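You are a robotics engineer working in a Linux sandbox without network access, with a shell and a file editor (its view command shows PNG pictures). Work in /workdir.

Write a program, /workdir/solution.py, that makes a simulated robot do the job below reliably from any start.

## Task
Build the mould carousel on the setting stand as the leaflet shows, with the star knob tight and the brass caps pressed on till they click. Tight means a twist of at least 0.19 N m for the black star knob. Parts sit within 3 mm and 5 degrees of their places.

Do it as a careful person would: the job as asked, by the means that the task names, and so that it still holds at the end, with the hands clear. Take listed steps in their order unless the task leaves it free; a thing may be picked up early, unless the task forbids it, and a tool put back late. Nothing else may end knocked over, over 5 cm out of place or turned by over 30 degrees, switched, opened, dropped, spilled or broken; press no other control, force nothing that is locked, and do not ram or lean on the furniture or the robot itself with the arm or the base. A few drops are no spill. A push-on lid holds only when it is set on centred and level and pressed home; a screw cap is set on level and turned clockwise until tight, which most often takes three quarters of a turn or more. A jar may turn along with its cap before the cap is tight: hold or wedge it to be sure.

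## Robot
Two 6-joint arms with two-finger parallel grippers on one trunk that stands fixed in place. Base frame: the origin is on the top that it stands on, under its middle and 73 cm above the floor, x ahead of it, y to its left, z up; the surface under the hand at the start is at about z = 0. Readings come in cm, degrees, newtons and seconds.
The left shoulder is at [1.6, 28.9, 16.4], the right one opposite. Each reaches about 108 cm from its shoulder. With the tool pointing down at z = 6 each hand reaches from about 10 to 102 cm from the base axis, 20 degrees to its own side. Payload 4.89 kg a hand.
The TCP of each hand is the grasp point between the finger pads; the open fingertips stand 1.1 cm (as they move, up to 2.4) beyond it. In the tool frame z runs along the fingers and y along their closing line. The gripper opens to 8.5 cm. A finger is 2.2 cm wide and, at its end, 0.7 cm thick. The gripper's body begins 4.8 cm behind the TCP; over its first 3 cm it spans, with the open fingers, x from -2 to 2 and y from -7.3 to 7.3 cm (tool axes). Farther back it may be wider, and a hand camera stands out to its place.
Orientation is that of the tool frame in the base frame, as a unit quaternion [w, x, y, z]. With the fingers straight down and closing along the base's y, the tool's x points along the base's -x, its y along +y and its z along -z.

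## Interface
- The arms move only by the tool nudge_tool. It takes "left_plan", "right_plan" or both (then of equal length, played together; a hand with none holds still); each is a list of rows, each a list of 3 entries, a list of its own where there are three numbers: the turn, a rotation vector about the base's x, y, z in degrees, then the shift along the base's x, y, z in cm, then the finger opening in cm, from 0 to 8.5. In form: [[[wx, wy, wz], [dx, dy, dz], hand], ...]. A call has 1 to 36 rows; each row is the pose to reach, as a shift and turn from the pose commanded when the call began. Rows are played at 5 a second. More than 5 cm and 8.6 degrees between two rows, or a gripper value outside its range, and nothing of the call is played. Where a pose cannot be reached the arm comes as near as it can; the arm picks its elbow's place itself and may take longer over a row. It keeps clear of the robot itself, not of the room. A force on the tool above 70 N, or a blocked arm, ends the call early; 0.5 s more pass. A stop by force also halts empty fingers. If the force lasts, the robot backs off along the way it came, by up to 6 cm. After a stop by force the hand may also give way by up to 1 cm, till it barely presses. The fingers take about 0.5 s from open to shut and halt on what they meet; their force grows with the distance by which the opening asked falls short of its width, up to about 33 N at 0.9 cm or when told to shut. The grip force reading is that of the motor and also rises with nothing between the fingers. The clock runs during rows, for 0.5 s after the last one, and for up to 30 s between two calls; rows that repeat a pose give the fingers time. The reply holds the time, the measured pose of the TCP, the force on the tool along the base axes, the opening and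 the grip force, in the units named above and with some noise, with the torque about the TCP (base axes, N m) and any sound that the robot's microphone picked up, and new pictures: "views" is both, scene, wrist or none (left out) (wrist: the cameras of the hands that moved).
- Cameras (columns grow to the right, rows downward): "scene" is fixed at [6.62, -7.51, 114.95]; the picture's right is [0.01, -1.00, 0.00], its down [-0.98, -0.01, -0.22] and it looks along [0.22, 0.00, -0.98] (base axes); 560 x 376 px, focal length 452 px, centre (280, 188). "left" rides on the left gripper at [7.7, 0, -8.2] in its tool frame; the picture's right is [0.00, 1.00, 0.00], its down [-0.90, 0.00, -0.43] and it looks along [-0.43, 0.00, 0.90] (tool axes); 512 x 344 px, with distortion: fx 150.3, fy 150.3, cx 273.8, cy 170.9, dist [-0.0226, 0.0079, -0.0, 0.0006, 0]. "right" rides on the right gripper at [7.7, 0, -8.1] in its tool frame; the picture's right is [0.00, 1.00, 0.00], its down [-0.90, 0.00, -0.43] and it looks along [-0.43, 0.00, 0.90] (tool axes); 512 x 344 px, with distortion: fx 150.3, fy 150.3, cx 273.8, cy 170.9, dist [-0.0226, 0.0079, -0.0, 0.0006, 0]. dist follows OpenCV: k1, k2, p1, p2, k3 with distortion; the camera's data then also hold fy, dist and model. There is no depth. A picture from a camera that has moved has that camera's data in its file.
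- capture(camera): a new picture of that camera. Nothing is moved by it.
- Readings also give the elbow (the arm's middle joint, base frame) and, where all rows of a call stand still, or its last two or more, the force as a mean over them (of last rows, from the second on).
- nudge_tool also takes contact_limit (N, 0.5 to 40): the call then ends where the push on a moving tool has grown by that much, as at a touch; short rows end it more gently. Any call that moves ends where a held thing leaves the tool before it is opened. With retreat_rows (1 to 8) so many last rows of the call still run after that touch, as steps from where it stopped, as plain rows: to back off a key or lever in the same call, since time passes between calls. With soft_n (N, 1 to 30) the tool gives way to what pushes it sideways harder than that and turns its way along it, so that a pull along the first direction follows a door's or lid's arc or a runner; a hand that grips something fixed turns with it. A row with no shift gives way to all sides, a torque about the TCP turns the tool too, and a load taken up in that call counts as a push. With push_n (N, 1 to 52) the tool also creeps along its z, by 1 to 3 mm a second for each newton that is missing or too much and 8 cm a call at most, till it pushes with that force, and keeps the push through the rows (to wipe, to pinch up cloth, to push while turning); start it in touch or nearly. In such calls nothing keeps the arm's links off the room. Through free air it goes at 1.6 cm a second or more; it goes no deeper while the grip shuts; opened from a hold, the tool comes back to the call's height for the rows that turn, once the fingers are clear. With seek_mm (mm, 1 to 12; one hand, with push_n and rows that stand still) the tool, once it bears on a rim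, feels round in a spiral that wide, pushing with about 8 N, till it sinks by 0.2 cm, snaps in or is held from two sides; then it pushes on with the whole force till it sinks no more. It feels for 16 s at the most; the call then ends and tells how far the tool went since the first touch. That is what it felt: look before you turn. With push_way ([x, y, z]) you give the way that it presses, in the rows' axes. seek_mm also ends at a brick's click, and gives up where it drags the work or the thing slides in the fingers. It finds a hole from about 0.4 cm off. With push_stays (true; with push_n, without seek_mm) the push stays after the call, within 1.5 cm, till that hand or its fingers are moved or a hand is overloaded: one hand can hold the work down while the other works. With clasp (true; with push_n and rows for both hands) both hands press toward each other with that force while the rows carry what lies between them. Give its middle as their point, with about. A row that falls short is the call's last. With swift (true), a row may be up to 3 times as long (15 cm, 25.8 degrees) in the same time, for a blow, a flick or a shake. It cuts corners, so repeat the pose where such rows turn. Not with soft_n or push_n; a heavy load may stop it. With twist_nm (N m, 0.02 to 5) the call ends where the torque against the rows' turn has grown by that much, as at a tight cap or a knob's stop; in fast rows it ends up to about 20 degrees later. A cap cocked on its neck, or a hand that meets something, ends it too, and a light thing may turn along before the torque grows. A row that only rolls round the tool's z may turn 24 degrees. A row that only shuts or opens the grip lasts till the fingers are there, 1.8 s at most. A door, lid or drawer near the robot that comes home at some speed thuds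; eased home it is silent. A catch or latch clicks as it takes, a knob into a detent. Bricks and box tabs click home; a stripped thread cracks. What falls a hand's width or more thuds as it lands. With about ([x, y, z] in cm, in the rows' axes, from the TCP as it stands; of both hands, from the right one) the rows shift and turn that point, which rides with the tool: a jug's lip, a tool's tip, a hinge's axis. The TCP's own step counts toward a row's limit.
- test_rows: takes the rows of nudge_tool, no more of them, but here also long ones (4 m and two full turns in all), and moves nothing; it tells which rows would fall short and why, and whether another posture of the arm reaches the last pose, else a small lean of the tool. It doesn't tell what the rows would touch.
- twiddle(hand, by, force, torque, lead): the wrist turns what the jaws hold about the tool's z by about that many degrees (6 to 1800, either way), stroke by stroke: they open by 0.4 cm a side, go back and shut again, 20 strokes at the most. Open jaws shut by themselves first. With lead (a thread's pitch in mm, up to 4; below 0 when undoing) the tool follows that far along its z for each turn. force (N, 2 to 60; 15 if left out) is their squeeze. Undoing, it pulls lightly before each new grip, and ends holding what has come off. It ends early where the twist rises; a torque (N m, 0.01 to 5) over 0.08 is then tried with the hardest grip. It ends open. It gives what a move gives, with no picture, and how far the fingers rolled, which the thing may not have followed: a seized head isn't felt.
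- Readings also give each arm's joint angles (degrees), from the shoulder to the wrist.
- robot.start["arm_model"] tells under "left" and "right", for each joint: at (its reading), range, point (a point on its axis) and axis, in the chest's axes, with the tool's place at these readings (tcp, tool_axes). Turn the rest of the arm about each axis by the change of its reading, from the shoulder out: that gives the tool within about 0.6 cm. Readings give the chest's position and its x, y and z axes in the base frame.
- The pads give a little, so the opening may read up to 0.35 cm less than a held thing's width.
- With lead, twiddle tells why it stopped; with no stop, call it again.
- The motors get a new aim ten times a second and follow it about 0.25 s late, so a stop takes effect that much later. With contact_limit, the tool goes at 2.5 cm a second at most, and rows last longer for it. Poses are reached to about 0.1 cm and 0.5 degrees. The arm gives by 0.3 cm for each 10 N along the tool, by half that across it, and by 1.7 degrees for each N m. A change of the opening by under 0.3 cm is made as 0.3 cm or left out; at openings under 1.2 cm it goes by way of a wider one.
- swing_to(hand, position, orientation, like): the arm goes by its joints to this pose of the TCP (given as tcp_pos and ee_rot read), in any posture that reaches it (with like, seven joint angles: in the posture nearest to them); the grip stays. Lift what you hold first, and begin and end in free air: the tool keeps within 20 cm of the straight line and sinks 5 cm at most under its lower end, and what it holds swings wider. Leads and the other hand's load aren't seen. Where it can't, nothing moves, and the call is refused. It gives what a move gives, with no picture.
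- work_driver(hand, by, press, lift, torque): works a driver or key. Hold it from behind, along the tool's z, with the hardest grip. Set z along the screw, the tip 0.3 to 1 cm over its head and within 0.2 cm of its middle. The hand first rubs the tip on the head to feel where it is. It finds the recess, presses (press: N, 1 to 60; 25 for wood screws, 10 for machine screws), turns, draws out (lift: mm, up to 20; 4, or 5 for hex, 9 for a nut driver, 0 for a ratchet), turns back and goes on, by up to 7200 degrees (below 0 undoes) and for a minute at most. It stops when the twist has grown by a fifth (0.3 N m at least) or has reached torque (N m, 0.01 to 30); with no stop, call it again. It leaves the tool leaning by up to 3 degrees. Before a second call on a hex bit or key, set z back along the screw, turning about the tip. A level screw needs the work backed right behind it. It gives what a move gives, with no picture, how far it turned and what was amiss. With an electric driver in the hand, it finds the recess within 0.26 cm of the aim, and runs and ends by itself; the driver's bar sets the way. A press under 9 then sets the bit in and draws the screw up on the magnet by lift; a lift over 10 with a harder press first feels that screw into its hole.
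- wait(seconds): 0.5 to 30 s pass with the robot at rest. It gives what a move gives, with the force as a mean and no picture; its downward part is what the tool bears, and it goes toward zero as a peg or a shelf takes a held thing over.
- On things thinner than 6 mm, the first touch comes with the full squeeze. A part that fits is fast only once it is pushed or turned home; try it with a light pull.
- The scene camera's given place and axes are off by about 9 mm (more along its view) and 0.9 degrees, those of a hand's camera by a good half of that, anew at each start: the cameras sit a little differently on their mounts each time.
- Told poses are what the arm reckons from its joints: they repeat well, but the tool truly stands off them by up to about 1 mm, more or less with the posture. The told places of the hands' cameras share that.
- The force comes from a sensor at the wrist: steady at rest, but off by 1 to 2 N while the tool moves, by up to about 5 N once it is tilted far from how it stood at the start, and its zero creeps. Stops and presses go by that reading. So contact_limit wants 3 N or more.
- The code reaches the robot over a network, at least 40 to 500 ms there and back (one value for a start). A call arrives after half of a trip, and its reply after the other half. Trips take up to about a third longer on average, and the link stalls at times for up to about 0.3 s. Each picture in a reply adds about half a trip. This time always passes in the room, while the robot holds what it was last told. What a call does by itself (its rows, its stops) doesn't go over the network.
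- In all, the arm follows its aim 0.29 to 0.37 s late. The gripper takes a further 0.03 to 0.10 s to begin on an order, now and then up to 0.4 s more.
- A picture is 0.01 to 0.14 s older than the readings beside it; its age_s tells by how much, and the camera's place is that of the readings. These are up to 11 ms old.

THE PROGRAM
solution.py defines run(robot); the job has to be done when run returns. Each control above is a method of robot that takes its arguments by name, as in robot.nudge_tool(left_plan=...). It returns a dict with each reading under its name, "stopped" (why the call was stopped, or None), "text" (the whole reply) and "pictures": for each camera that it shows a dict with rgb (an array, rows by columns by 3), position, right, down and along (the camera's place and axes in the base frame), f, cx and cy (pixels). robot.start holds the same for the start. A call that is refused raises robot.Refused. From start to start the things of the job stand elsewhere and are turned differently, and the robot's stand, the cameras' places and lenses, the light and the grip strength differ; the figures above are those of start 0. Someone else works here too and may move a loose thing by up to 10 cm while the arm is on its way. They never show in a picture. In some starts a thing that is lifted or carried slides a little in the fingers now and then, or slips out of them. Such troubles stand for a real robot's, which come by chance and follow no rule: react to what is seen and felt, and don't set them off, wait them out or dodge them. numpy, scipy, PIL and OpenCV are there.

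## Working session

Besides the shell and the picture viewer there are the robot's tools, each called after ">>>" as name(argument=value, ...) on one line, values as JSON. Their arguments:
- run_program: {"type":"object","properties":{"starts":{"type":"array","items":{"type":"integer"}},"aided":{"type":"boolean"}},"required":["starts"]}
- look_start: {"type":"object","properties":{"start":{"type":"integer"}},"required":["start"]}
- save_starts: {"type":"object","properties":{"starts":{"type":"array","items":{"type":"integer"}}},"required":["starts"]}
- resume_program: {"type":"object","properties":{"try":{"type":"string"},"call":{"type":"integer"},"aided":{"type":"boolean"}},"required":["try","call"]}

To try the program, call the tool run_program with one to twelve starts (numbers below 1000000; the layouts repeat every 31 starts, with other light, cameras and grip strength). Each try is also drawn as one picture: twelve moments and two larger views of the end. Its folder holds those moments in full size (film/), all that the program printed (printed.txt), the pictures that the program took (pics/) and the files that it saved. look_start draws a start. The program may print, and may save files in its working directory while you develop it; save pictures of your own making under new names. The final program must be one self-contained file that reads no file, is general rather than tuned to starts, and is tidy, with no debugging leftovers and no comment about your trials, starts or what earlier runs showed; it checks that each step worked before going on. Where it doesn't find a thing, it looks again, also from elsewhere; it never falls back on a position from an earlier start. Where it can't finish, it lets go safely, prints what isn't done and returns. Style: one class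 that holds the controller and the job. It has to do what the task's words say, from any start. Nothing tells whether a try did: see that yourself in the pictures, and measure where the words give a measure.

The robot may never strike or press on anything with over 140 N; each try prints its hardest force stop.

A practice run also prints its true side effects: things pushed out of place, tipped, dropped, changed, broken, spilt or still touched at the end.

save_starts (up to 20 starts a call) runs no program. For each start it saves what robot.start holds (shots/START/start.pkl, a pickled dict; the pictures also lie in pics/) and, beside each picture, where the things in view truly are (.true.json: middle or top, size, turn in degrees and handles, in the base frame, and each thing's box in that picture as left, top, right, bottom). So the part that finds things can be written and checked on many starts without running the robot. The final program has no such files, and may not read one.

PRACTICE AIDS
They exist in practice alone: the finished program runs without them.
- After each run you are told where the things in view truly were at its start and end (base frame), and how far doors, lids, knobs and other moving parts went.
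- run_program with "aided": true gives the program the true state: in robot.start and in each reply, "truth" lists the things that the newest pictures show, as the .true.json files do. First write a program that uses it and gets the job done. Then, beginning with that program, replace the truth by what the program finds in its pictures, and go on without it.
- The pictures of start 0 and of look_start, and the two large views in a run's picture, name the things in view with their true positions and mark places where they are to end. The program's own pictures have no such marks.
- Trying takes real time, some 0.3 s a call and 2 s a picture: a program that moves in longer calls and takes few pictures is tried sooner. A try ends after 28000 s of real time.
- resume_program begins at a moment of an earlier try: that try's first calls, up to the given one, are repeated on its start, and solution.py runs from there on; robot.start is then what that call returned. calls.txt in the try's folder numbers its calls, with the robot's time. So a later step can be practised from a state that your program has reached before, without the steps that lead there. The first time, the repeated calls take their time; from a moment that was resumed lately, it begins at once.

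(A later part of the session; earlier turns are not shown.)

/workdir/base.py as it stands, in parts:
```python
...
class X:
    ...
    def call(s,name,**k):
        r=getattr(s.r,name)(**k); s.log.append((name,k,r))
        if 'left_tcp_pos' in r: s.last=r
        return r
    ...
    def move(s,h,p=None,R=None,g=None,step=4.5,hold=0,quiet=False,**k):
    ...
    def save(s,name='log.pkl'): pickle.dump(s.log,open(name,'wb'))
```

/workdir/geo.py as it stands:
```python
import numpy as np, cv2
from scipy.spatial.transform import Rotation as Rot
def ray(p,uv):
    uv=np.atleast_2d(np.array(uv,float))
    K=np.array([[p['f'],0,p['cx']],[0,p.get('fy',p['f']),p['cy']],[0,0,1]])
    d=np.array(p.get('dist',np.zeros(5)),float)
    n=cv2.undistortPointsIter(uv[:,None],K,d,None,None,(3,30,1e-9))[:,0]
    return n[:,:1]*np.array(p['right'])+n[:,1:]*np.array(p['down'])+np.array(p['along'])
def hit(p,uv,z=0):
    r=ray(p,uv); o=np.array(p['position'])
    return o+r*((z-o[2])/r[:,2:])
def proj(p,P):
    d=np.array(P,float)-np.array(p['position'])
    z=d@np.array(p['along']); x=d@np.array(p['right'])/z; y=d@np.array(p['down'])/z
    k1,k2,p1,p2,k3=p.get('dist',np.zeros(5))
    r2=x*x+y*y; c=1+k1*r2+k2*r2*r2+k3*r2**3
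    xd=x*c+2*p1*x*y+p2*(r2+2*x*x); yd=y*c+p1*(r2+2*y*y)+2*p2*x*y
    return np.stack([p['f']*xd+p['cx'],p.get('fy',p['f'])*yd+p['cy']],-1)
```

View /workdir/tmp/leaf.png

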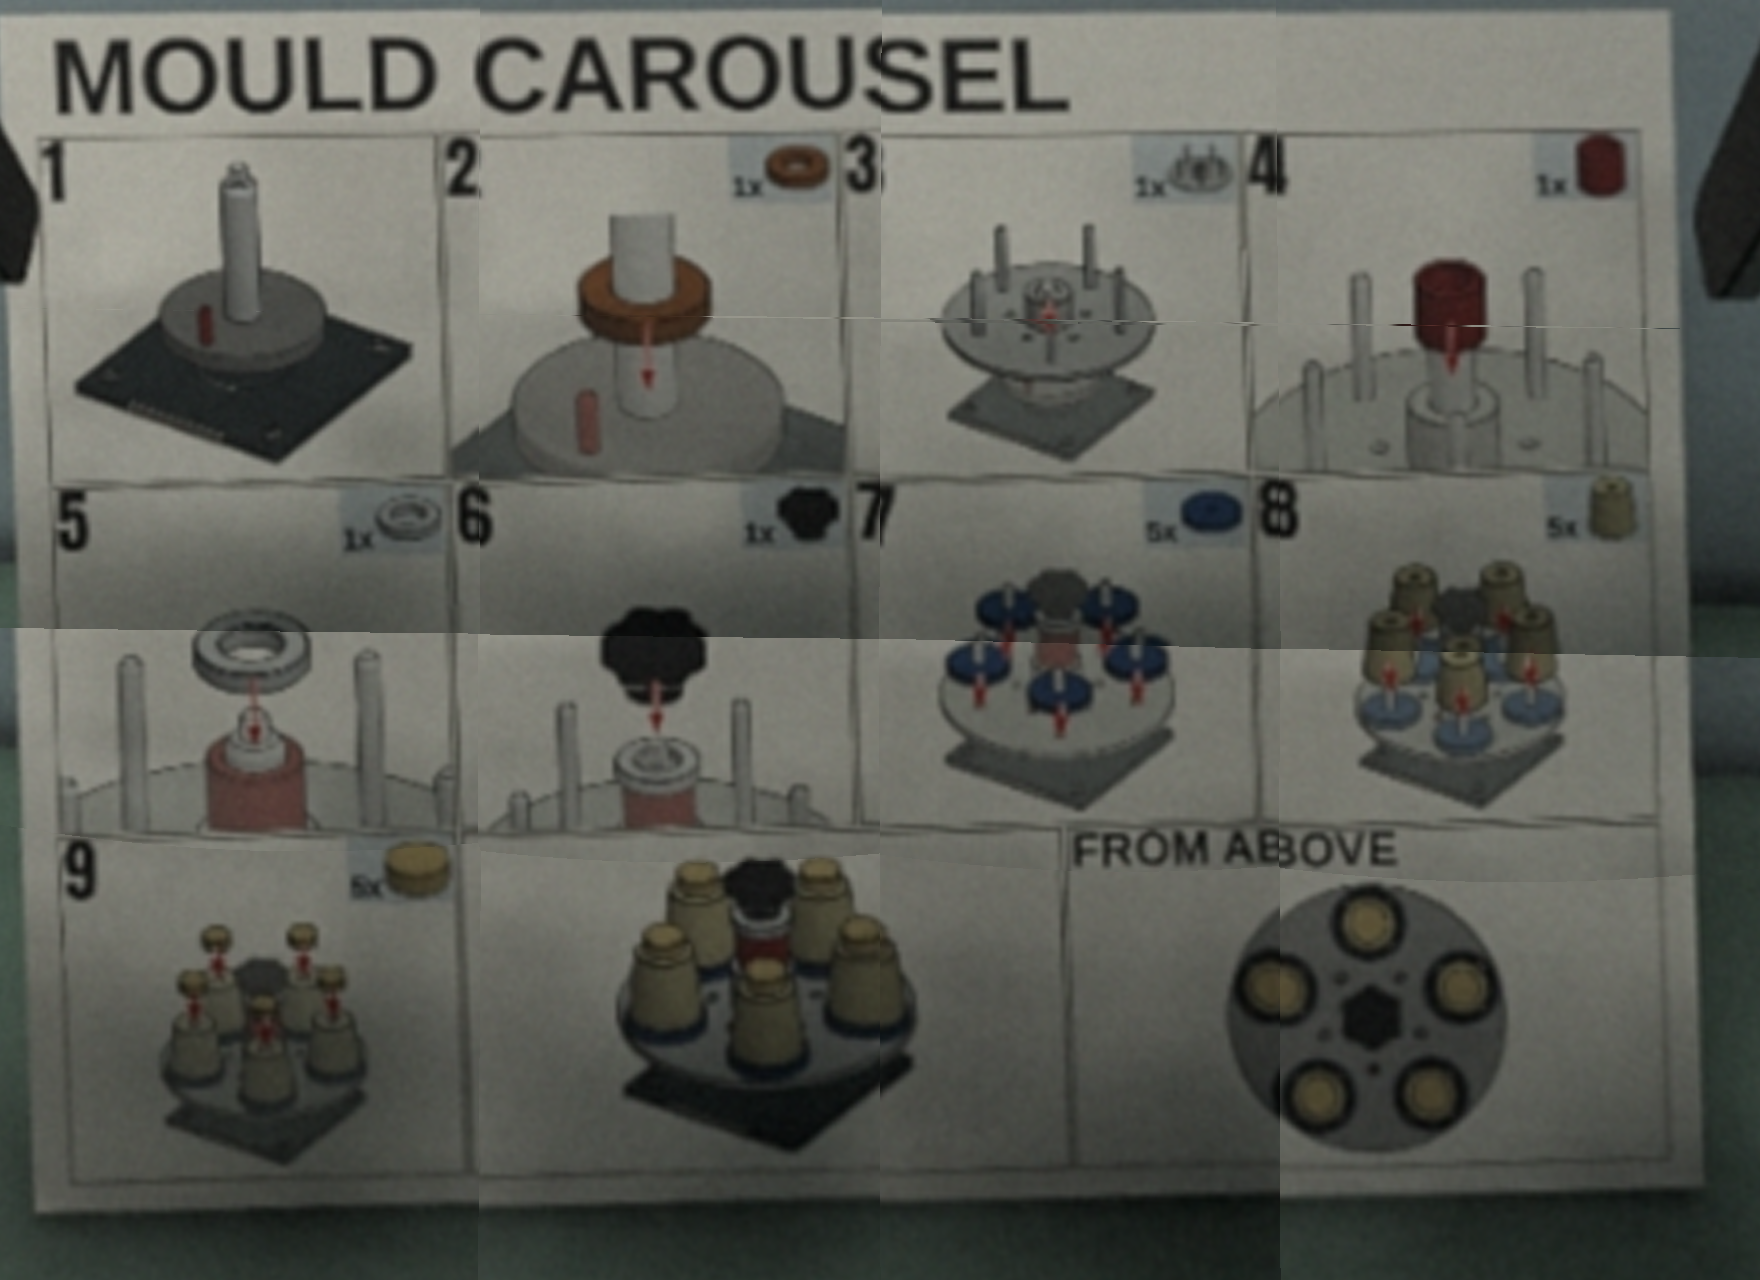

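```bash
cd /workdir
python3 - <<E
import pickle
from geo import *
L=pickle.load(open('runs/003_start0/log.pkl','rb'))
P=[r['pictures']['left'] for n,k,r in L if n=='capture']
cv2.imwrite('tmp/a.png',cv2.resize(P[12]['rgb'][:,:,::-1],None,fx=3,fy=3,interpolation=cv2.INTER_CUBIC))
for p in P[12:]: print(p['position'],p['along'],p['age_s'])
E
```

```text
[26.77 -0.72 23.15] [ 0.4305 -0.0018 -0.9025] 0.046
[30.62 -7.35 23.14] [ 0.2166  0.3681 -0.9043] 0.045
[30.62  5.96 23.1 ] [ 0.217  -0.3773 -0.9003] 0.02
[26.73 -0.63 28.14] [ 0.4334 -0.0058 -0.9012] 0.03
[30.58 -7.3  28.17] [ 0.2155  0.3686 -0.9043] 0.019
[30.64  6.   28.15] [ 0.2107 -0.3758 -0.9024] 0.017
```

View /workdir/tmp/a.png

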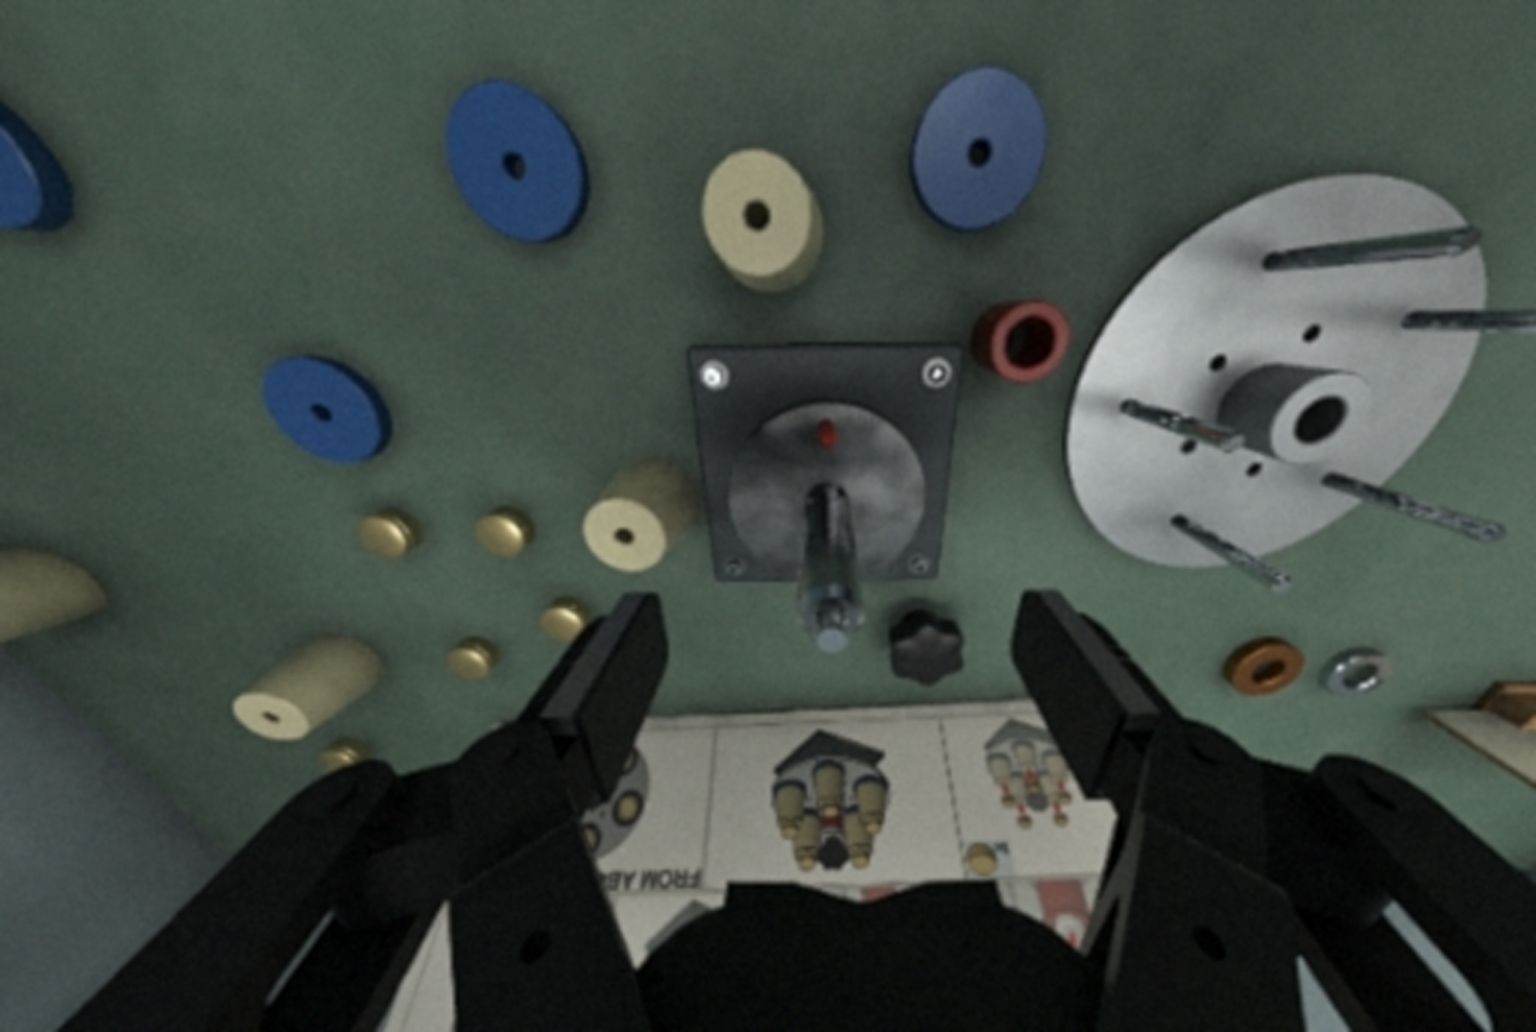

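View /workdir/runs/003_start0/film.png

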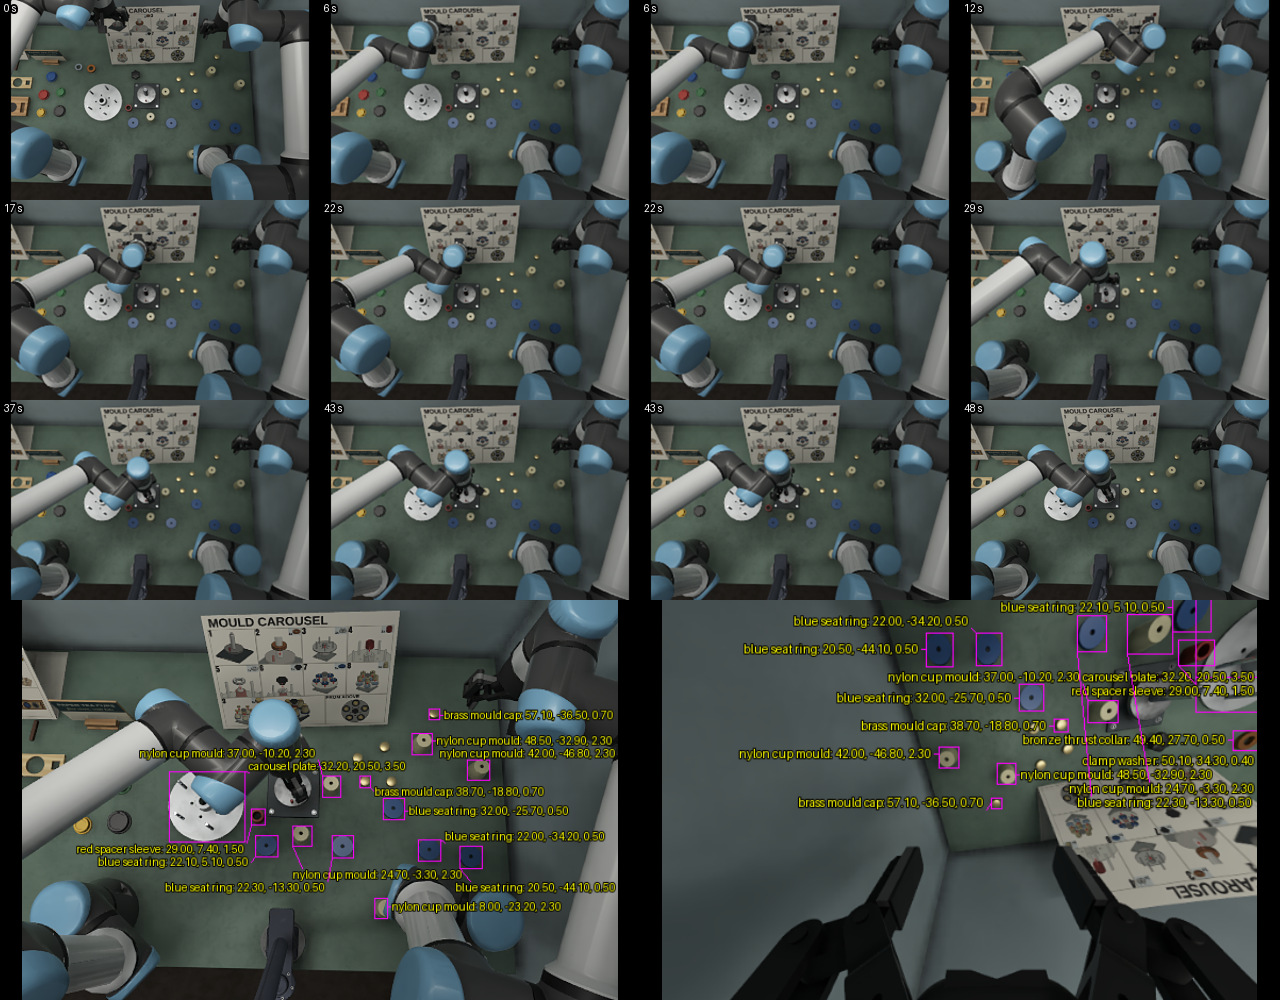

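```bash
cd /workdir; cat > t_green.py <<'E'
import pickle
from geo import *
def green(rgb):
    f=np.log(cv2.GaussianBlur(rgb.astype(np.float32),(0,0),1.2)+4)
    return f[...,1]-(f[...,0]+f[...,2])/2, f[...,2]-f[...,0], f[...,1]
import matplotlib
E
python3 -c "import matplotlib" ; python3 -c "import numba"; python3 -c "import sklearn"; pip list 2>/dev/null | head -30; which gcc g++
python3 - <<'E'
import pickle
from geo import *
def green(rgb):
    f=np.log(cv2.GaussianBlur(rgb.astype(np.float32),(0,0),1.2)+4)
    return f[...,1]-(f[...,0]+f[...,2])/2, f[...,2]-f[...,0], f[...,1]
rows=[]
for s in range(31):
    d=pickle.load(open(f'shots/{s}/start.pkl','rb'))
    row=[]
    for c in ('scene','left','right'):
        g,b,l=green(d['pictures'][c]['rgb'])
        m=l>np.log(28)
        H=np.histogram2d(g[m],b[m],bins=(60,70),range=((-.2,.4),(-.5,.9)))[0]
        row.append(np.pad(np.clip(np.log1p(H)*28,0,255).astype(np.uint8)[::-1],1,constant_values=128))
    rows.append(np.hstack(row))
rows.append(rows[0]*0)
cv2.imwrite('tmp/a.png',cv2.resize(np.vstack([np.hstack(rows[i*4:i*4+4]) for i in range(8)]),None,fx=1.5,fy=1.5))
E
```

```text
Traceback (most recent call last):
  File "<string>", line 1, in <module>
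    import matplotlib
ModuleNotFoundError: No module named 'matplotlib'
Traceback (most recent call last):
  File "<string>", line 1, in <module>
    import numba
ModuleNotFoundError: No module named 'numba'
Traceback (most recent call last):
  File "<string>", line 1, in <module>
    import sklearn
ModuleNotFoundError: No module named 'sklearn'
which: no gcc in (/usr/local/sbin:/usr/local/bin:/usr/sbin:/usr/bin:/sbin:/bin)
which: no g++ in (/usr/local/sbin:/usr/local/bin:/usr/sbin:/usr/bin:/sbin:/bin)
```

View /workdir/tmp/a.png

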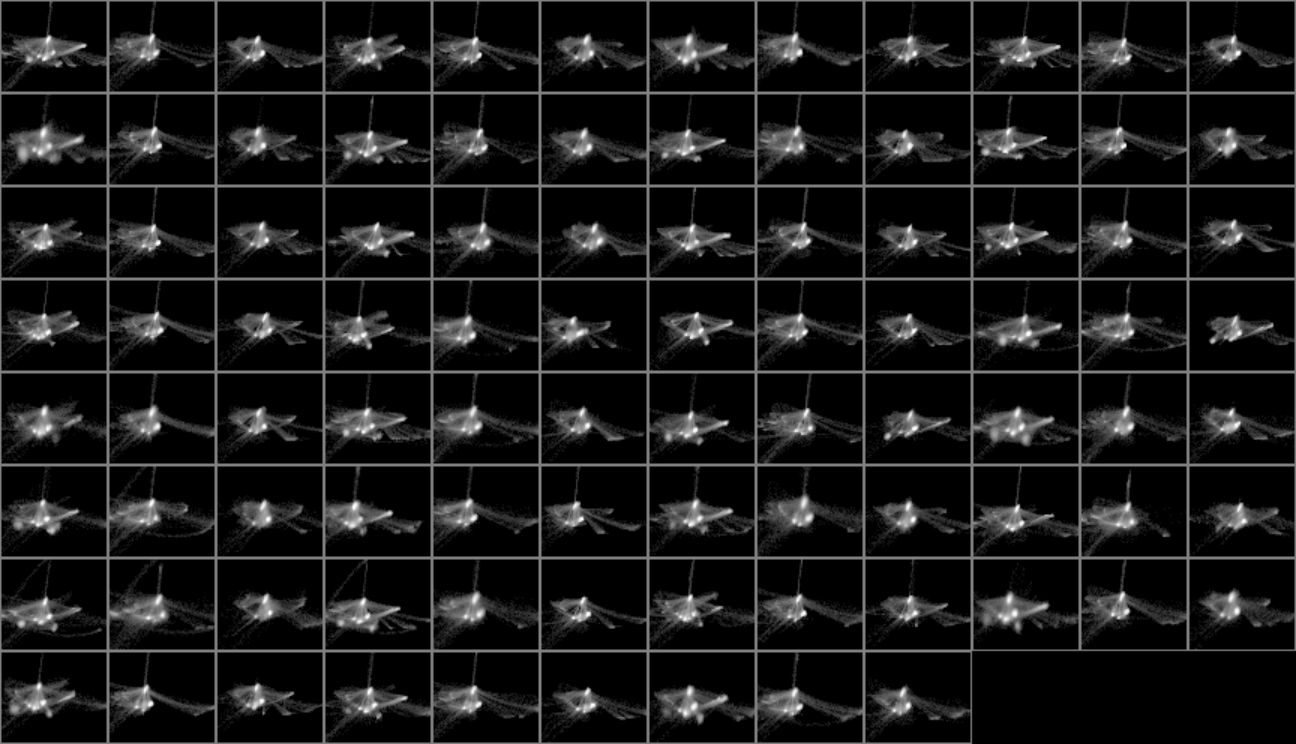

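```bash
cd /workdir; rm t_green.py; cat > t_room.py <<'E'
import pickle
from geo import *
from scipy import ndimage
def chroma(rgb,s=1.2):
    f=np.log(cv2.GaussianBlur(rgb.astype(np.float32),(0,0),s)+4)
    return f[...,1]-(f[...,0]+f[...,2])/2, f[...,2]-f[...,0], f[...,1]
def table_colour(g,b,l):
    m=l>np.log(28)
    H=np.histogram2d(g[m],b[m],bins=(60,70),range=((-.2,.4),(-.5,.9)))[0]
    H=ndimage.gaussian_filter(H,1)
    pk=(H==ndimage.maximum_filter(H,5))&(H>0.0004*m.sum())
    i,j=np.nonzero(pk); k=i.argmax()
    return -.2+.01*(i[k]+.5),-.5+.02*(j[k]+.5)
if __name__=='__main__':
  out=[];res={}
  for s in range(31):
    d=pickle.load(open(f'shots/{s}/start.pkl','rb'))
    X,Y=np.meshgrid(np.arange(100,-40,-.5),np.arange(60,-120,-.5),indexing='ij')
    G=np.stack([X,Y,0*X],-1); M=np.zeros(X.shape,bool); tc=[]
    for c in ('right','left','scene'):
        p=d['pictures'][c]
        g,b,l=chroma(p['rgb']); g0,b0=table_colour(g,b,l); tc.append((round(g0,2),round(b0,2)))
        m=(abs(g-g0)<.04)&(abs(b-b0)<.08)&(l>np.log(22))
        m=cv2.morphologyEx(m.astype(np.uint8),cv2.MORPH_OPEN,np.ones((5,5),np.uint8))
        uv=proj(p,G).astype(np.float32)
        dd=G-p['position']; ok=(dd@p['along'])>0.4*np.linalg.norm(dd,axis=-1)
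        M|=(cv2.remap(m,uv[...,0],uv[...,1],cv2.INTER_NEAREST)>0)&ok
        im=cv2.remap(p['rgb'],uv[...,0],uv[...,1],cv2.INTER_LINEAR)
    P=G[M][:,:2]
    best=None
    for th in np.arange(-60,30,.5):
        t=np.radians(th); a=P@[np.cos(t),np.sin(t)]; r=P@[np.sin(t),-np.cos(t)]
        A,B=np.percentile(a,99.9),np.percentile(r,99.9)
        sc=(a>A-2).sum()+(r>B-2).sum()
        if best is None or sc>best[0]: best=(sc,th,A,B,np.percentile(a,.1))
    print(s,np.array(tc).ravel(),np.round(best,1)); res[s]=best[1:4]
    im[M]=im[M]//2+np.array([0,100,0],np.uint8)
    t=np.radians(best[1]); u=np.array([np.cos(t),np.sin(t)]); w=np.array([np.sin(t),-np.cos(t)]); C=u*best[2]+w*best[3]
    f=lambda q:(int((60-q[1])*2),int((100-q[0])*2))
    cv2.line(im,f(C),f(C-200*u),(255,0,0)); cv2.line(im,f(C),f(C-200*w),(255,0,0))
    for y in (42,-42): cv2.circle(im,f((6,y)),15,(255,255,0))
    cv2.putText(im,str(s),(5,25),0,0.9,(0,255,255),2)
    out.append(cv2.resize(im,None,fx=.7,fy=.7,interpolation=cv2.INTER_AREA))
  out+=[out[0]*0]*4
  cv2.imwrite('tmp/a.png',np.vstack([np.hstack(out[i*7:i*7+7]) for i in range(5)])[...,::-1])
  pickle.dump(res,open('tmp/rooms.pkl','wb'))
E
python3 t_room.py
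```

```text
0 [0.15 0.03 0.15 0.05 0.15 0.11] [ 8.61e+02  5.00e-01  7.47e+01  5.46e+01 -7.20e+00]
1 [0.15 0.09 0.14 0.05 0.14 0.09] [ 1.001e+03  5.000e-01  7.490e+01  5.460e+01 -5.900e+00]
2 [ 0.15  0.09  0.15 -0.01  0.14  0.01] [960.    0.   73.   53.5  -6. ]
3 [0.14 0.07 0.12 0.05 0.14 0.17] [ 8.99e+02 -5.00e-01  7.44e+01  5.30e+01 -5.90e+00]
4 [0.15 0.03 0.15 0.09 0.15 0.05] [ 7.61e+02  5.00e-01  7.49e+01  5.57e+01 -7.50e+00]
5 [0.14 0.05 0.15 0.11 0.12 0.09] [ 7.51e+02  5.00e-01  7.42e+01  6.10e+01 -5.20e+00]
6 [0.12 0.01 0.15 0.01 0.14 0.01] [ 1.117e+03 -5.000e-01  7.320e+01  8.290e+01 -5.800e+00]
7 [ 0.15  0.01  0.15 -0.01  0.15 -0.03] [ 9.59e+02 -5.00e-01  7.43e+01  5.29e+01 -6.60e+00]
8 [0.14 0.09 0.12 0.09 0.14 0.09] [439.    0.   75.   76.5   4.2]
9 [0.12 0.19 0.12 0.15 0.14 0.17] [ 8.97e+02 -5.00e-01  7.40e+01  5.48e+01 -8.30e+00]
10 [0.12 0.09 0.14 0.11 0.12 0.07] [ 8.70e+02 -5.00e-01  7.53e+01  5.83e+01 -4.60e+00]
11 [0.15 0.07 0.15 0.07 0.14 0.01] [ 8.73e+02  5.00e-01  7.35e+01  6.50e+01 -5.10e+00]
12 [0.15 0.13 0.15 0.11 0.16 0.07] [ 8.11e+02 -5.00e-01  7.46e+01  5.48e+01 -4.20e+00]
13 [ 0.12 -0.09  0.12 -0.05  0.15 -0.05] [676.    2.   71.   78.5 -11.7]
14 [0.15 0.07 0.15 0.07 0.16 0.13] [ 7.72e+02 -5.00e-01  7.43e+01  5.50e+01 -6.10e+00]
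15 [0.14 0.11 0.15 0.09 0.14 0.17] [ 1.191e+03 -5.000e-01  7.410e+01  7.410e+01 -7.100e+00]
16 [0.14 0.05 0.14 0.05 0.15 0.07] [ 5.85e+02  5.00e-01  6.89e+01  7.00e+01 -7.00e-01]
17 [0.14 0.03 0.15 0.03 0.14 0.05] [ 9.34e+02  5.00e-01  7.35e+01  5.45e+01 -6.00e+00]
18 [0.12 0.09 0.14 0.15 0.12 0.05] [ 1.193e+03  5.000e-01  7.420e+01  7.490e+01 -7.000e+00]
19 [0.14 0.05 0.14 0.09 0.14 0.09] [ 9.26e+02  5.00e-01  7.39e+01  6.75e+01 -6.10e+00]
20 [0.14 0.11 0.15 0.07 0.15 0.05] [ 8.77e+02  5.00e-01  7.57e+01  9.63e+01 -6.20e+00]
21 [ 0.14 -0.05  0.15 -0.05  0.14 -0.11] [1007.     0.    74.    63.5   -5.5]
22 [0.14 0.07 0.15 0.11 0.15 0.11] [830.   -1.   76.3  54.7  -5.8]
23 [0.12 0.17 0.12 0.11 0.12 0.07] [ 1.143e+03 -5.000e-01  7.360e+01  9.450e+01 -5.300e+00]
24 [0.12 0.13 0.12 0.15 0.12 0.09] [ 8.69e+02  5.00e-01  7.46e+01  9.67e+01 -5.20e+00]
25 [0.12 0.05 0.14 0.05 0.12 0.01] [ 9.16e+02  5.00e-01  7.39e+01  5.55e+01 -7.80e+00]
26 [0.12 0.09 0.14 0.03 0.14 0.03] [1016.     0.    73.5   53.5   -3.5]
27 [ 0.15  0.05  0.15  0.03  0.14 -0.03] [ 9.65e+02  5.00e-01  7.40e+01  5.45e+01 -6.10e+00]
28 [ 0.16  0.01  0.15 -0.03  0.18 -0.01] [ 8.09e+02 -5.00e-01  7.44e+01  5.62e+01 -4.70e+00]
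29 [0.14 0.11 0.15 0.03 0.15 0.09] [972.    0.   73.   54.   -8.5]
30 [ 0.12 -0.01  0.12 -0.01  0.14  0.03] [ 8.21e+02  5.00e-01  7.43e+01  5.49e+01 -5.40e+00]
```

View /workdir/tmp/a.png

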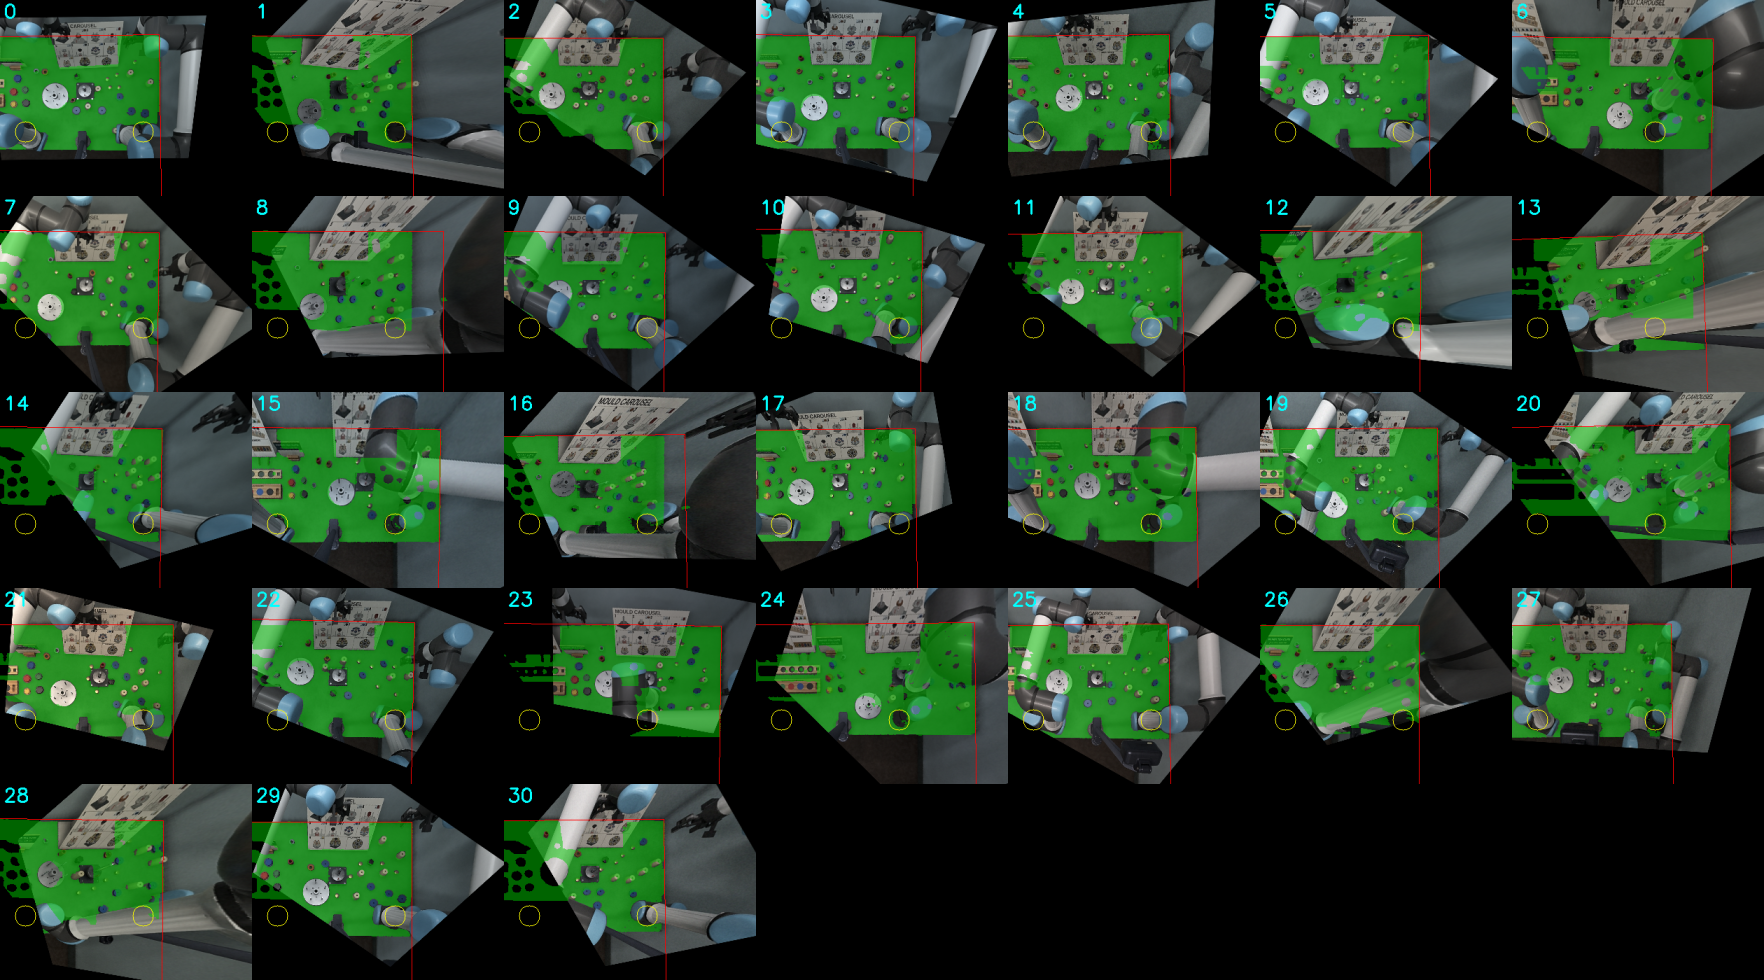

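```bash
cd /workdir
cat > kin.py <<'E'
import numpy as np
from scipy.spatial.transform import Rotation as Rot
SIDE={'left':1.0,'right':-1.0}
UP=np.array([0,0,1.])
LIM=np.radians([[-165,165],[-90,108],[12,161],[-60,268],[15,165],[-170,170]])
def tool(yaw,pitch=0):
    return Rot.from_euler('ZY',[yaw,pitch],degrees=True).as_matrix()@np.diag([-1.,1,-1])
def frames(hand,q):
    q=np.atleast_2d(q); m_=np.array([1,-SIDE[hand],1.])
    c,s=np.cos,np.sin; z=0*q[:,0]
    e=np.stack([c(q[:,0]),s(q[:,0]),z],1); n=np.stack([-s(q[:,0]),c(q[:,0]),z],1)
    u=lambda a:s(a)[:,None]*e+c(a)[:,None]*UP
    sh=np.array([6,-42,16.35])+0*e
    el=sh+42.5*u(q[:,1]); w1=el+39.2*u(q[:,1]+q[:,2])
    ph=q[:,1]+q[:,2]-q[:,3]; m=u(ph+np.pi/2)
    t=c(q[:,4:5])*n-s(q[:,4:5])*u(ph)
    w2=w1+13.4*n; w3=w2+10*m; tcp=w3+24.2*t
    x=-m*c(q[:,5:])-np.cross(t,m)*s(q[:,5:])
    x,t=x*m_,t*m_
    R=np.stack([x,np.cross(t,x),t],2)
    caps=[(sh-10*UP,sh+2*UP,6.2,3),(sh+4*n,sh+15.8*n,6.2,3),(sh+13.8*n,el+13.8*n,5.2,9),(el+2.7*n,el+14.7*n,5.8,3),(el+.7*n,w1+.7*n,4.1,10),(w1-1.3*n,w1+12.7*n,4.3,4),(w2-m,w3+m,4.3,4),(w3-2*t*m_,w3+14*t*m_,4.3,5)]
    pts=np.concatenate([a[:,None]+np.linspace(0,1,k)[:,None]*(b-a)[:,None] for a,b,r,k in caps],1)*m_
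    rad=np.concatenate([[r]*k for a,b,r,k in caps])
    return tcp*m_,R,pts,rad
def ik(hand,p,R):
    p=np.atleast_2d(p); R=np.broadcast_to(R,(len(p),3,3)); m_=np.array([1,-SIDE[hand],1.])
    t=R[:,:,2]*m_; x=R[:,:,0]*m_; W=p*m_-24.2*t-[6,-42,16.35]
    dot=lambda a,b:(a*b).sum(1)
    with np.errstate(invalid='ignore'):
        j1=np.arctan2(W[:,1],W[:,0])-np.arcsin(13.4/np.hypot(W[:,0],W[:,1]))
        e=np.stack([np.cos(j1),np.sin(j1),0*j1],1); n=np.cross(UP,e)
        j5=np.arccos(dot(t,n)); ph=np.arctan2(-dot(t,e),-t[:,2])
        m=np.cos(ph)[:,None]*e-np.sin(ph)[:,None]*UP
        a,b=dot(W-10*m,e),(W-10*m)[:,2]
        j3=np.arccos((a*a+b*b-42.5**2-39.2**2)/(2*42.5*39.2))
        j2=np.arctan2(a,b)-np.arctan2(39.2*np.sin(j3),42.5+39.2*np.cos(j3))
        j6=np.arctan2(-dot(x,np.cross(t,m)),-dot(x,m))
    return np.stack([j1,j2,j3,j2+j3-ph,j5,j6],1)
E
cat > t_feas.py <<'E'
import pickle,json,collections
from kin import *
rooms=pickle.load(open('tmp/rooms.pkl','rb'))
for s in (0,6,20):
    d=pickle.load(open(f'shots/{s}/start.pkl','rb'))
    for h in SIDE:
        q=np.radians(np.delete(d[h+'_joint angles'],2)); tcp,R,_,_=frames(h,q)
        print(s,h,(tcp[0]-d[h+'_tcp_pos']).round(2),np.degrees(ik(h,d[h+'_tcp_pos'],tool(0))-q).round(2))
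L=pickle.load(open('runs/003_start0/log.pkl','rb'))
for n,k,r in L[2:40:6]:
    if 'left_tcp_pos' in r:
        q=np.radians(np.delete(r['left_joint angles'],2)); w=r['left_ee_rot']; R=Rot.from_quat(w[1:]+w[:1]).as_matrix()
        print((frames('left',q)[0][0]-r['left_tcp_pos']).round(2),np.degrees(ik('left',r['left_tcp_pos'],R)-q).round(2))
def grip(w):
    tip=1.1+np.sqrt(5.75**2-(3.7-(8.5-w)/2)**2)-4.4
    P=[(7.7,0,-9,2.8),(4,0,-12,2.5),(0,0,-7.5,3.9)]
    for s in(1,-1):
        for x in(-.7,.7):
            for h in(.4,1.2,2): P.append((x,s*(w/2+.4),tip-h,.45))
        P+=[(0,s*(w/2+.7),tip-3.2,1.3),(0,s*(w/2+1.8),tip-5.1,1.7),(0,s*5.3,-7,2)]
    return np.array(P)
out=collections.Counter()
for s in range(31):
    wall=-(54.5 if s in(8,16) else rooms[s][2])
    T={}
    for cam in ['scene','left','right']:
        for t in json.load(open(f'shots/{s}/pics/000_{cam}.true.json'))['things']: T[(t['name'],tuple(t['centre']))]=t
    T=list(T.values())
    for t in T:
        if 'plate' in t['name']: continue
        res={}
        for h in SIDE:
            o='left' if h=='right' else 'right'
            _,_,op,orad=frames(o,np.radians([0,-15,45,30,90,0]))
            for pitch in (0,15,30,45):
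                best=-9
                for sg in ((1,-1) if pitch else (1,)):
                    yaws=np.arange(-180,180,15); R=np.array([tool(y,sg*pitch) for y in yaws])
                    g=grip(t['size'][0]+1.2)
                    ok=np.full(len(yaws),9.)
                    for dz in (0,8):
                        p=np.array(t['centre'][:2]+[.9+dz])-R[:,:,2]*1.7
                        q=ik(h,p,R); good=((q>LIM[:,0])&(q<LIM[:,1])).all(1)
                        q=np.nan_to_num(q); tcp,RR,pts,rad=frames(h,q)
                        G=tcp[:,None]+np.einsum('nij,kj->nki',RR,g[:,:3])
                        A=np.concatenate([pts,G],1); r=np.concatenate([rad,g[:,3]])
                        c=np.minimum((A[...,1]-wall-r).min(1),(74-A[...,0]-r).min(1))
                        c=np.minimum(c,(np.linalg.norm(A[:,:,None]-op[0],axis=-1)-r[:,None]-orad).min((1,2))-1)
                        own=np.concatenate([pts[:,:12],np.broadcast_to([6,42*SIDE[h],2.],(len(q),1,3))],1); orr=np.r_[rad[:12],7.6]
                        c=np.minimum(c,(np.linalg.norm(A[:,32:,None]-own[:,None],axis=-1)-r[32:,None]-orr).min((1,2))-1)
                        yl=wall+52
                        dl=np.sqrt(np.maximum(0,abs(A[...,1]-yl)-22)**2+np.maximum(0,np.maximum(A[...,2]-26.5,(51-A[...,0])*.866+A[...,2]*.5))**2)-r
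                        c=np.minimum(c,dl.min(1))
                        for u in T:
                            if u is t or 'plate' in u['name']: continue
                            dd=np.hypot(np.maximum(0,np.linalg.norm(A[...,:2]-u['centre'][:2],axis=-1)-u['size'][0]/2),np.maximum(0,A[...,2]-u['size'][2]))-r
                            c=np.minimum(c,dd.min(1)+1)
                        c[~good]=-9; ok=np.minimum(ok,c)
                    best=max(best,ok.max())
                if best>1.2: res[h]=pitch; break
        m=min(res.values()) if res else None
        out[(res.get('left'),res.get('right'))]+=1
        if m is None or m>=30: print(s,round(wall),t['name'],t['centre'],res)
print(out)
E
python3 t_feas.py
```

```text
0 left [-0.04 -0.   -0.08] [[-0.01 -0.01 -0.08  0.01  0.   -0.01]]
0 right [ 0.01  0.03 -0.08] [[-0.03 -0.01 -0.1  -0.12  0.   -0.03]]
6 left [-0.01 -0.06 -0.03] [[-0.01 -0.04  0.02 -0.02  0.1   0.09]]
6 right [-0.05 -0.03 -0.07] [[ 0.08  0.01 -0.11 -0.1   0.    0.08]]
20 left [ 0.01 -0.03 -0.04] [[ 0.03 -0.03 -0.02 -0.05  0.1   0.03]]
20 right [-0.01 -0.05  0.  ] [[ 0.01 -0.   -0.02 -0.12  0.    0.01]]
[ 0.01 -0.04 -0.08] [[-0.04 -0.09 -0.05 -0.11 -0.04  0.  ]]
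[ 0.06  0.01 -0.04] [[ 0.01 -0.05 -0.03 -0.15 -0.09  0.01]]
[ 0.02  0.02 -0.05] [[-0.   -0.04 -0.04 -0.05 -0.07 -0.01]]
0 -55 nylon cup mould [8.0, -23.2, 2.3] {'right': 45}
1 -55 brass mould cap [55.4, -43.3, 0.7] {'left': 30, 'right': 30}
1 -55 brass mould cap [59.8, -22.4, 0.7] {}
2 -54 blue seat ring [15.2, -27.7, 0.5] {'left': 30, 'right': 30}
5 -61 red spacer sleeve [49.3, -6.9, 1.5] {}
5 -61 nylon cup mould [16.6, -50.2, 2.3] {'left': 30, 'right': 30}
7 -53 nylon cup mould [65.0, -41.8, 2.3] {'right': 30}
7 -53 brass mould cap [53.6, -44.4, 0.7] {'left': 30, 'right': 30}
8 -54 bronze thrust collar [50.0, 10.8, 0.5] {}
8 -54 nylon cup mould [12.7, -25.6, 2.3] {'left': 45, 'right': 30}
10 -58 blue seat ring [40.4, -53.4, 0.5] {'left': 30, 'right': 30}
11 -65 blue seat ring [22.5, -58.4, 0.5] {'left': 30, 'right': 30}
14 -55 brass mould cap [61.4, -26.8, 0.7] {}
17 -54 nylon cup mould [54.1, -26.6, 2.3] {}
17 -54 brass mould cap [64.8, -25.6, 0.7] {}
18 -75 nylon cup mould [11.3, -54.1, 2.3] {'right': 30}
21 -64 nylon cup mould [15.6, -51.3, 2.3] {'left': 30, 'right': 30}
22 -55 red spacer sleeve [57.8, 20.2, 1.5] {}
22 -55 nylon cup mould [9.5, -26.2, 2.3] {'right': 45}
22 -55 blue seat ring [54.9, -47.1, 0.5] {'left': 30, 'right': 30}
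23 -95 brass mould cap [14.2, -51.0, 0.7] {'right': 30}
24 -97 blue seat ring [13.1, -54.8, 0.5] {'left': 45, 'right': 30}
25 -56 nylon cup mould [48.3, -47.8, 2.3] {'left': 30, 'right': 30}
27 -54 bronze thrust collar [50.2, 12.2, 0.5] {}
28 -56 blue seat ring [53.0, -47.2, 0.5] {'left': 30, 'right': 30}
30 -55 bronze thrust collar [49.4, 7.6, 0.5] {'left': 45, 'right': 45}
Counter({(0, 0): 247, (0, 15): 47, (None, 0): 31, (15, 15): 29, (0, 30): 20, (15, 30): 17, (15, 0): 14, (30, 0): 11, (30, 30): 10, (None, 15): 9, (None, None): 8, (45, 0): 7, (30, 15): 3, (45, 15): 3, (None, 30): 3, (None, 45): 2, (45, 30): 2, (0, 45): 1, (45, 45): 1})
```

```bash
cd /workdir; cat > e2.py <<'E'
def run(robot):
    x=X(robot)
    def shot(p,yaw,pitch=0):
        R=tool(yaw,pitch)
        x.move('left',p,R,hold=1,quiet=True); x.call('capture',camera='left')
        if x.last['stopped']: print(x.last['stopped'])
    try:
        x.move('right',[35,-25,55],tool(0),quiet=True)
        for p,y in (([45,25,32],0),([45,0,32],0),([42,-20,32],-30),([28,-12,32],-90),([30,15,32],-150)): shot(p,y)
        for y in (-180,-90,0,90): shot([34.5,-0.7,17],y)
        shot([36,-0.7,18],0,30); shot([34.5,0,18],-90,30); shot([34.5,0,18],-90,0)
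        x.move('left',[32.2,20.5,18],tool(-180),quiet=True)
        for y in (-180,-90,0,90): shot([32.2,20.5,12],y)
        for p in ([49.4,27.7,6],[50.1,34.3,6],[45,5,8],[37.5,-18.8,6],[22.3,-13.3,6],[24.7,-3.3,11],[27,8,9]):
            x.move('left',[*x.cmd['left'][0][:2],18],quiet=True)
            x.move('left',[*p[:2],18],tool(0),quiet=True)
            shot(p,0)
        x.move('left',[27,8,25],quiet=True)
    finally: x.save()
E
cat base.py e2.py > solution.py
```

```text
(no output)
```

>>> run_program(starts=[0])

```text
start 0: the program ran to its end; ended at 89 s after 63 calls; force stops 1, the hardest at 70 N; side effects: none; picture: runs/004_start0/film.png
truly, at the start (base frame, cm): bronze thrust collar middle [49.4, 27.7, 0.5], turned 98.0 degrees; carousel plate middle [32.2, 20.5, 3.5], turned 180.0 degrees; red spacer sleeve middle [29.0, 7.4, 1.5], turned -177.0 degrees; clamp washer middle [50.1, 34.3, 0.4], turned -83.0 degrees; blue seat ring middle [22.1, 5.1, 0.5], turned 139.0 degrees; nylon cup mould middle [37.0, -10.2, 2.3], turned 57.0 degrees; blue seat ring middle [32.0, -25.7, 0.5], turned 166.0 degrees; nylon cup mould middle [48.5, -32.9, 2.3], turned 108.0 degrees; blue seat ring middle [22.0, -34.2, 0.5], turned -157.0 degrees; nylon cup mould middle [24.7, -3.3, 2.3], turned 98.0 degrees; blue seat ring middle [20.5, -44.1, 0.5], turned 29.0 degrees; nylon cup mould middle [8.0, -23.2, 2.3], turned -51.0 degrees; blue seat ring middle [22.3, -13.3, 0.5], turned -69.0 degrees; nylon cup mould middle [42.0, -46.8, 2.3], turned -167.0 degrees; brass mould cap middle [38.7, -18.8, 0.7], turned 174.0 degrees; brass mould cap middle [57.1, -36.5, 0.7], turned -55.0 degrees
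truly, at the end (base frame, cm): bronze thrust collar middle [49.4, 27.7, 0.5], turned 98.0 degrees; carousel plate middle [32.2, 20.5, 3.5], turned 180.0 degrees; red spacer sleeve middle [29.0, 7.4, 1.5], turned -177.0 degrees; clamp washer middle [50.1, 34.3, 0.4], turned -83.0 degrees; blue seat ring middle [22.1, 5.1, 0.5], turned 139.0 degrees; nylon cup mould middle [37.0, -10.2, 2.3], turned 57.0 degrees; blue seat ring middle [32.0, -25.7, 0.5], turned 166.0 degrees; nylon cup mould middle [48.5, -32.9, 2.3], turned 108.0 degrees; blue seat ring middle [22.0, -34.2, 0.5], turned -157.0 degrees; nylon cup mould middle [24.7, -3.3, 2.3], turned 98.0 degrees; blue seat ring middle [20.5, -44.1, 0.5], turned 29.0 degrees; nylon cup mould middle [8.0, -23.2, 2.3], turned -51.0 degrees; blue seat ring middle [22.3, -13.3, 0.5], turned -69.0 degrees; nylon cup mould middle [42.0, -46.8, 2.3], turned -167.0 degrees; brass mould cap middle [33.1, -17.8, 0.7], turned 170.0 degrees; brass mould cap middle [57.1, -36.5, 0.7], turned -55.0 degrees
stopped in row 3 (left hand): the force on the tool passed its limit at 70 N (the readings are from after the stop); the commanded pose is now the measured one
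```

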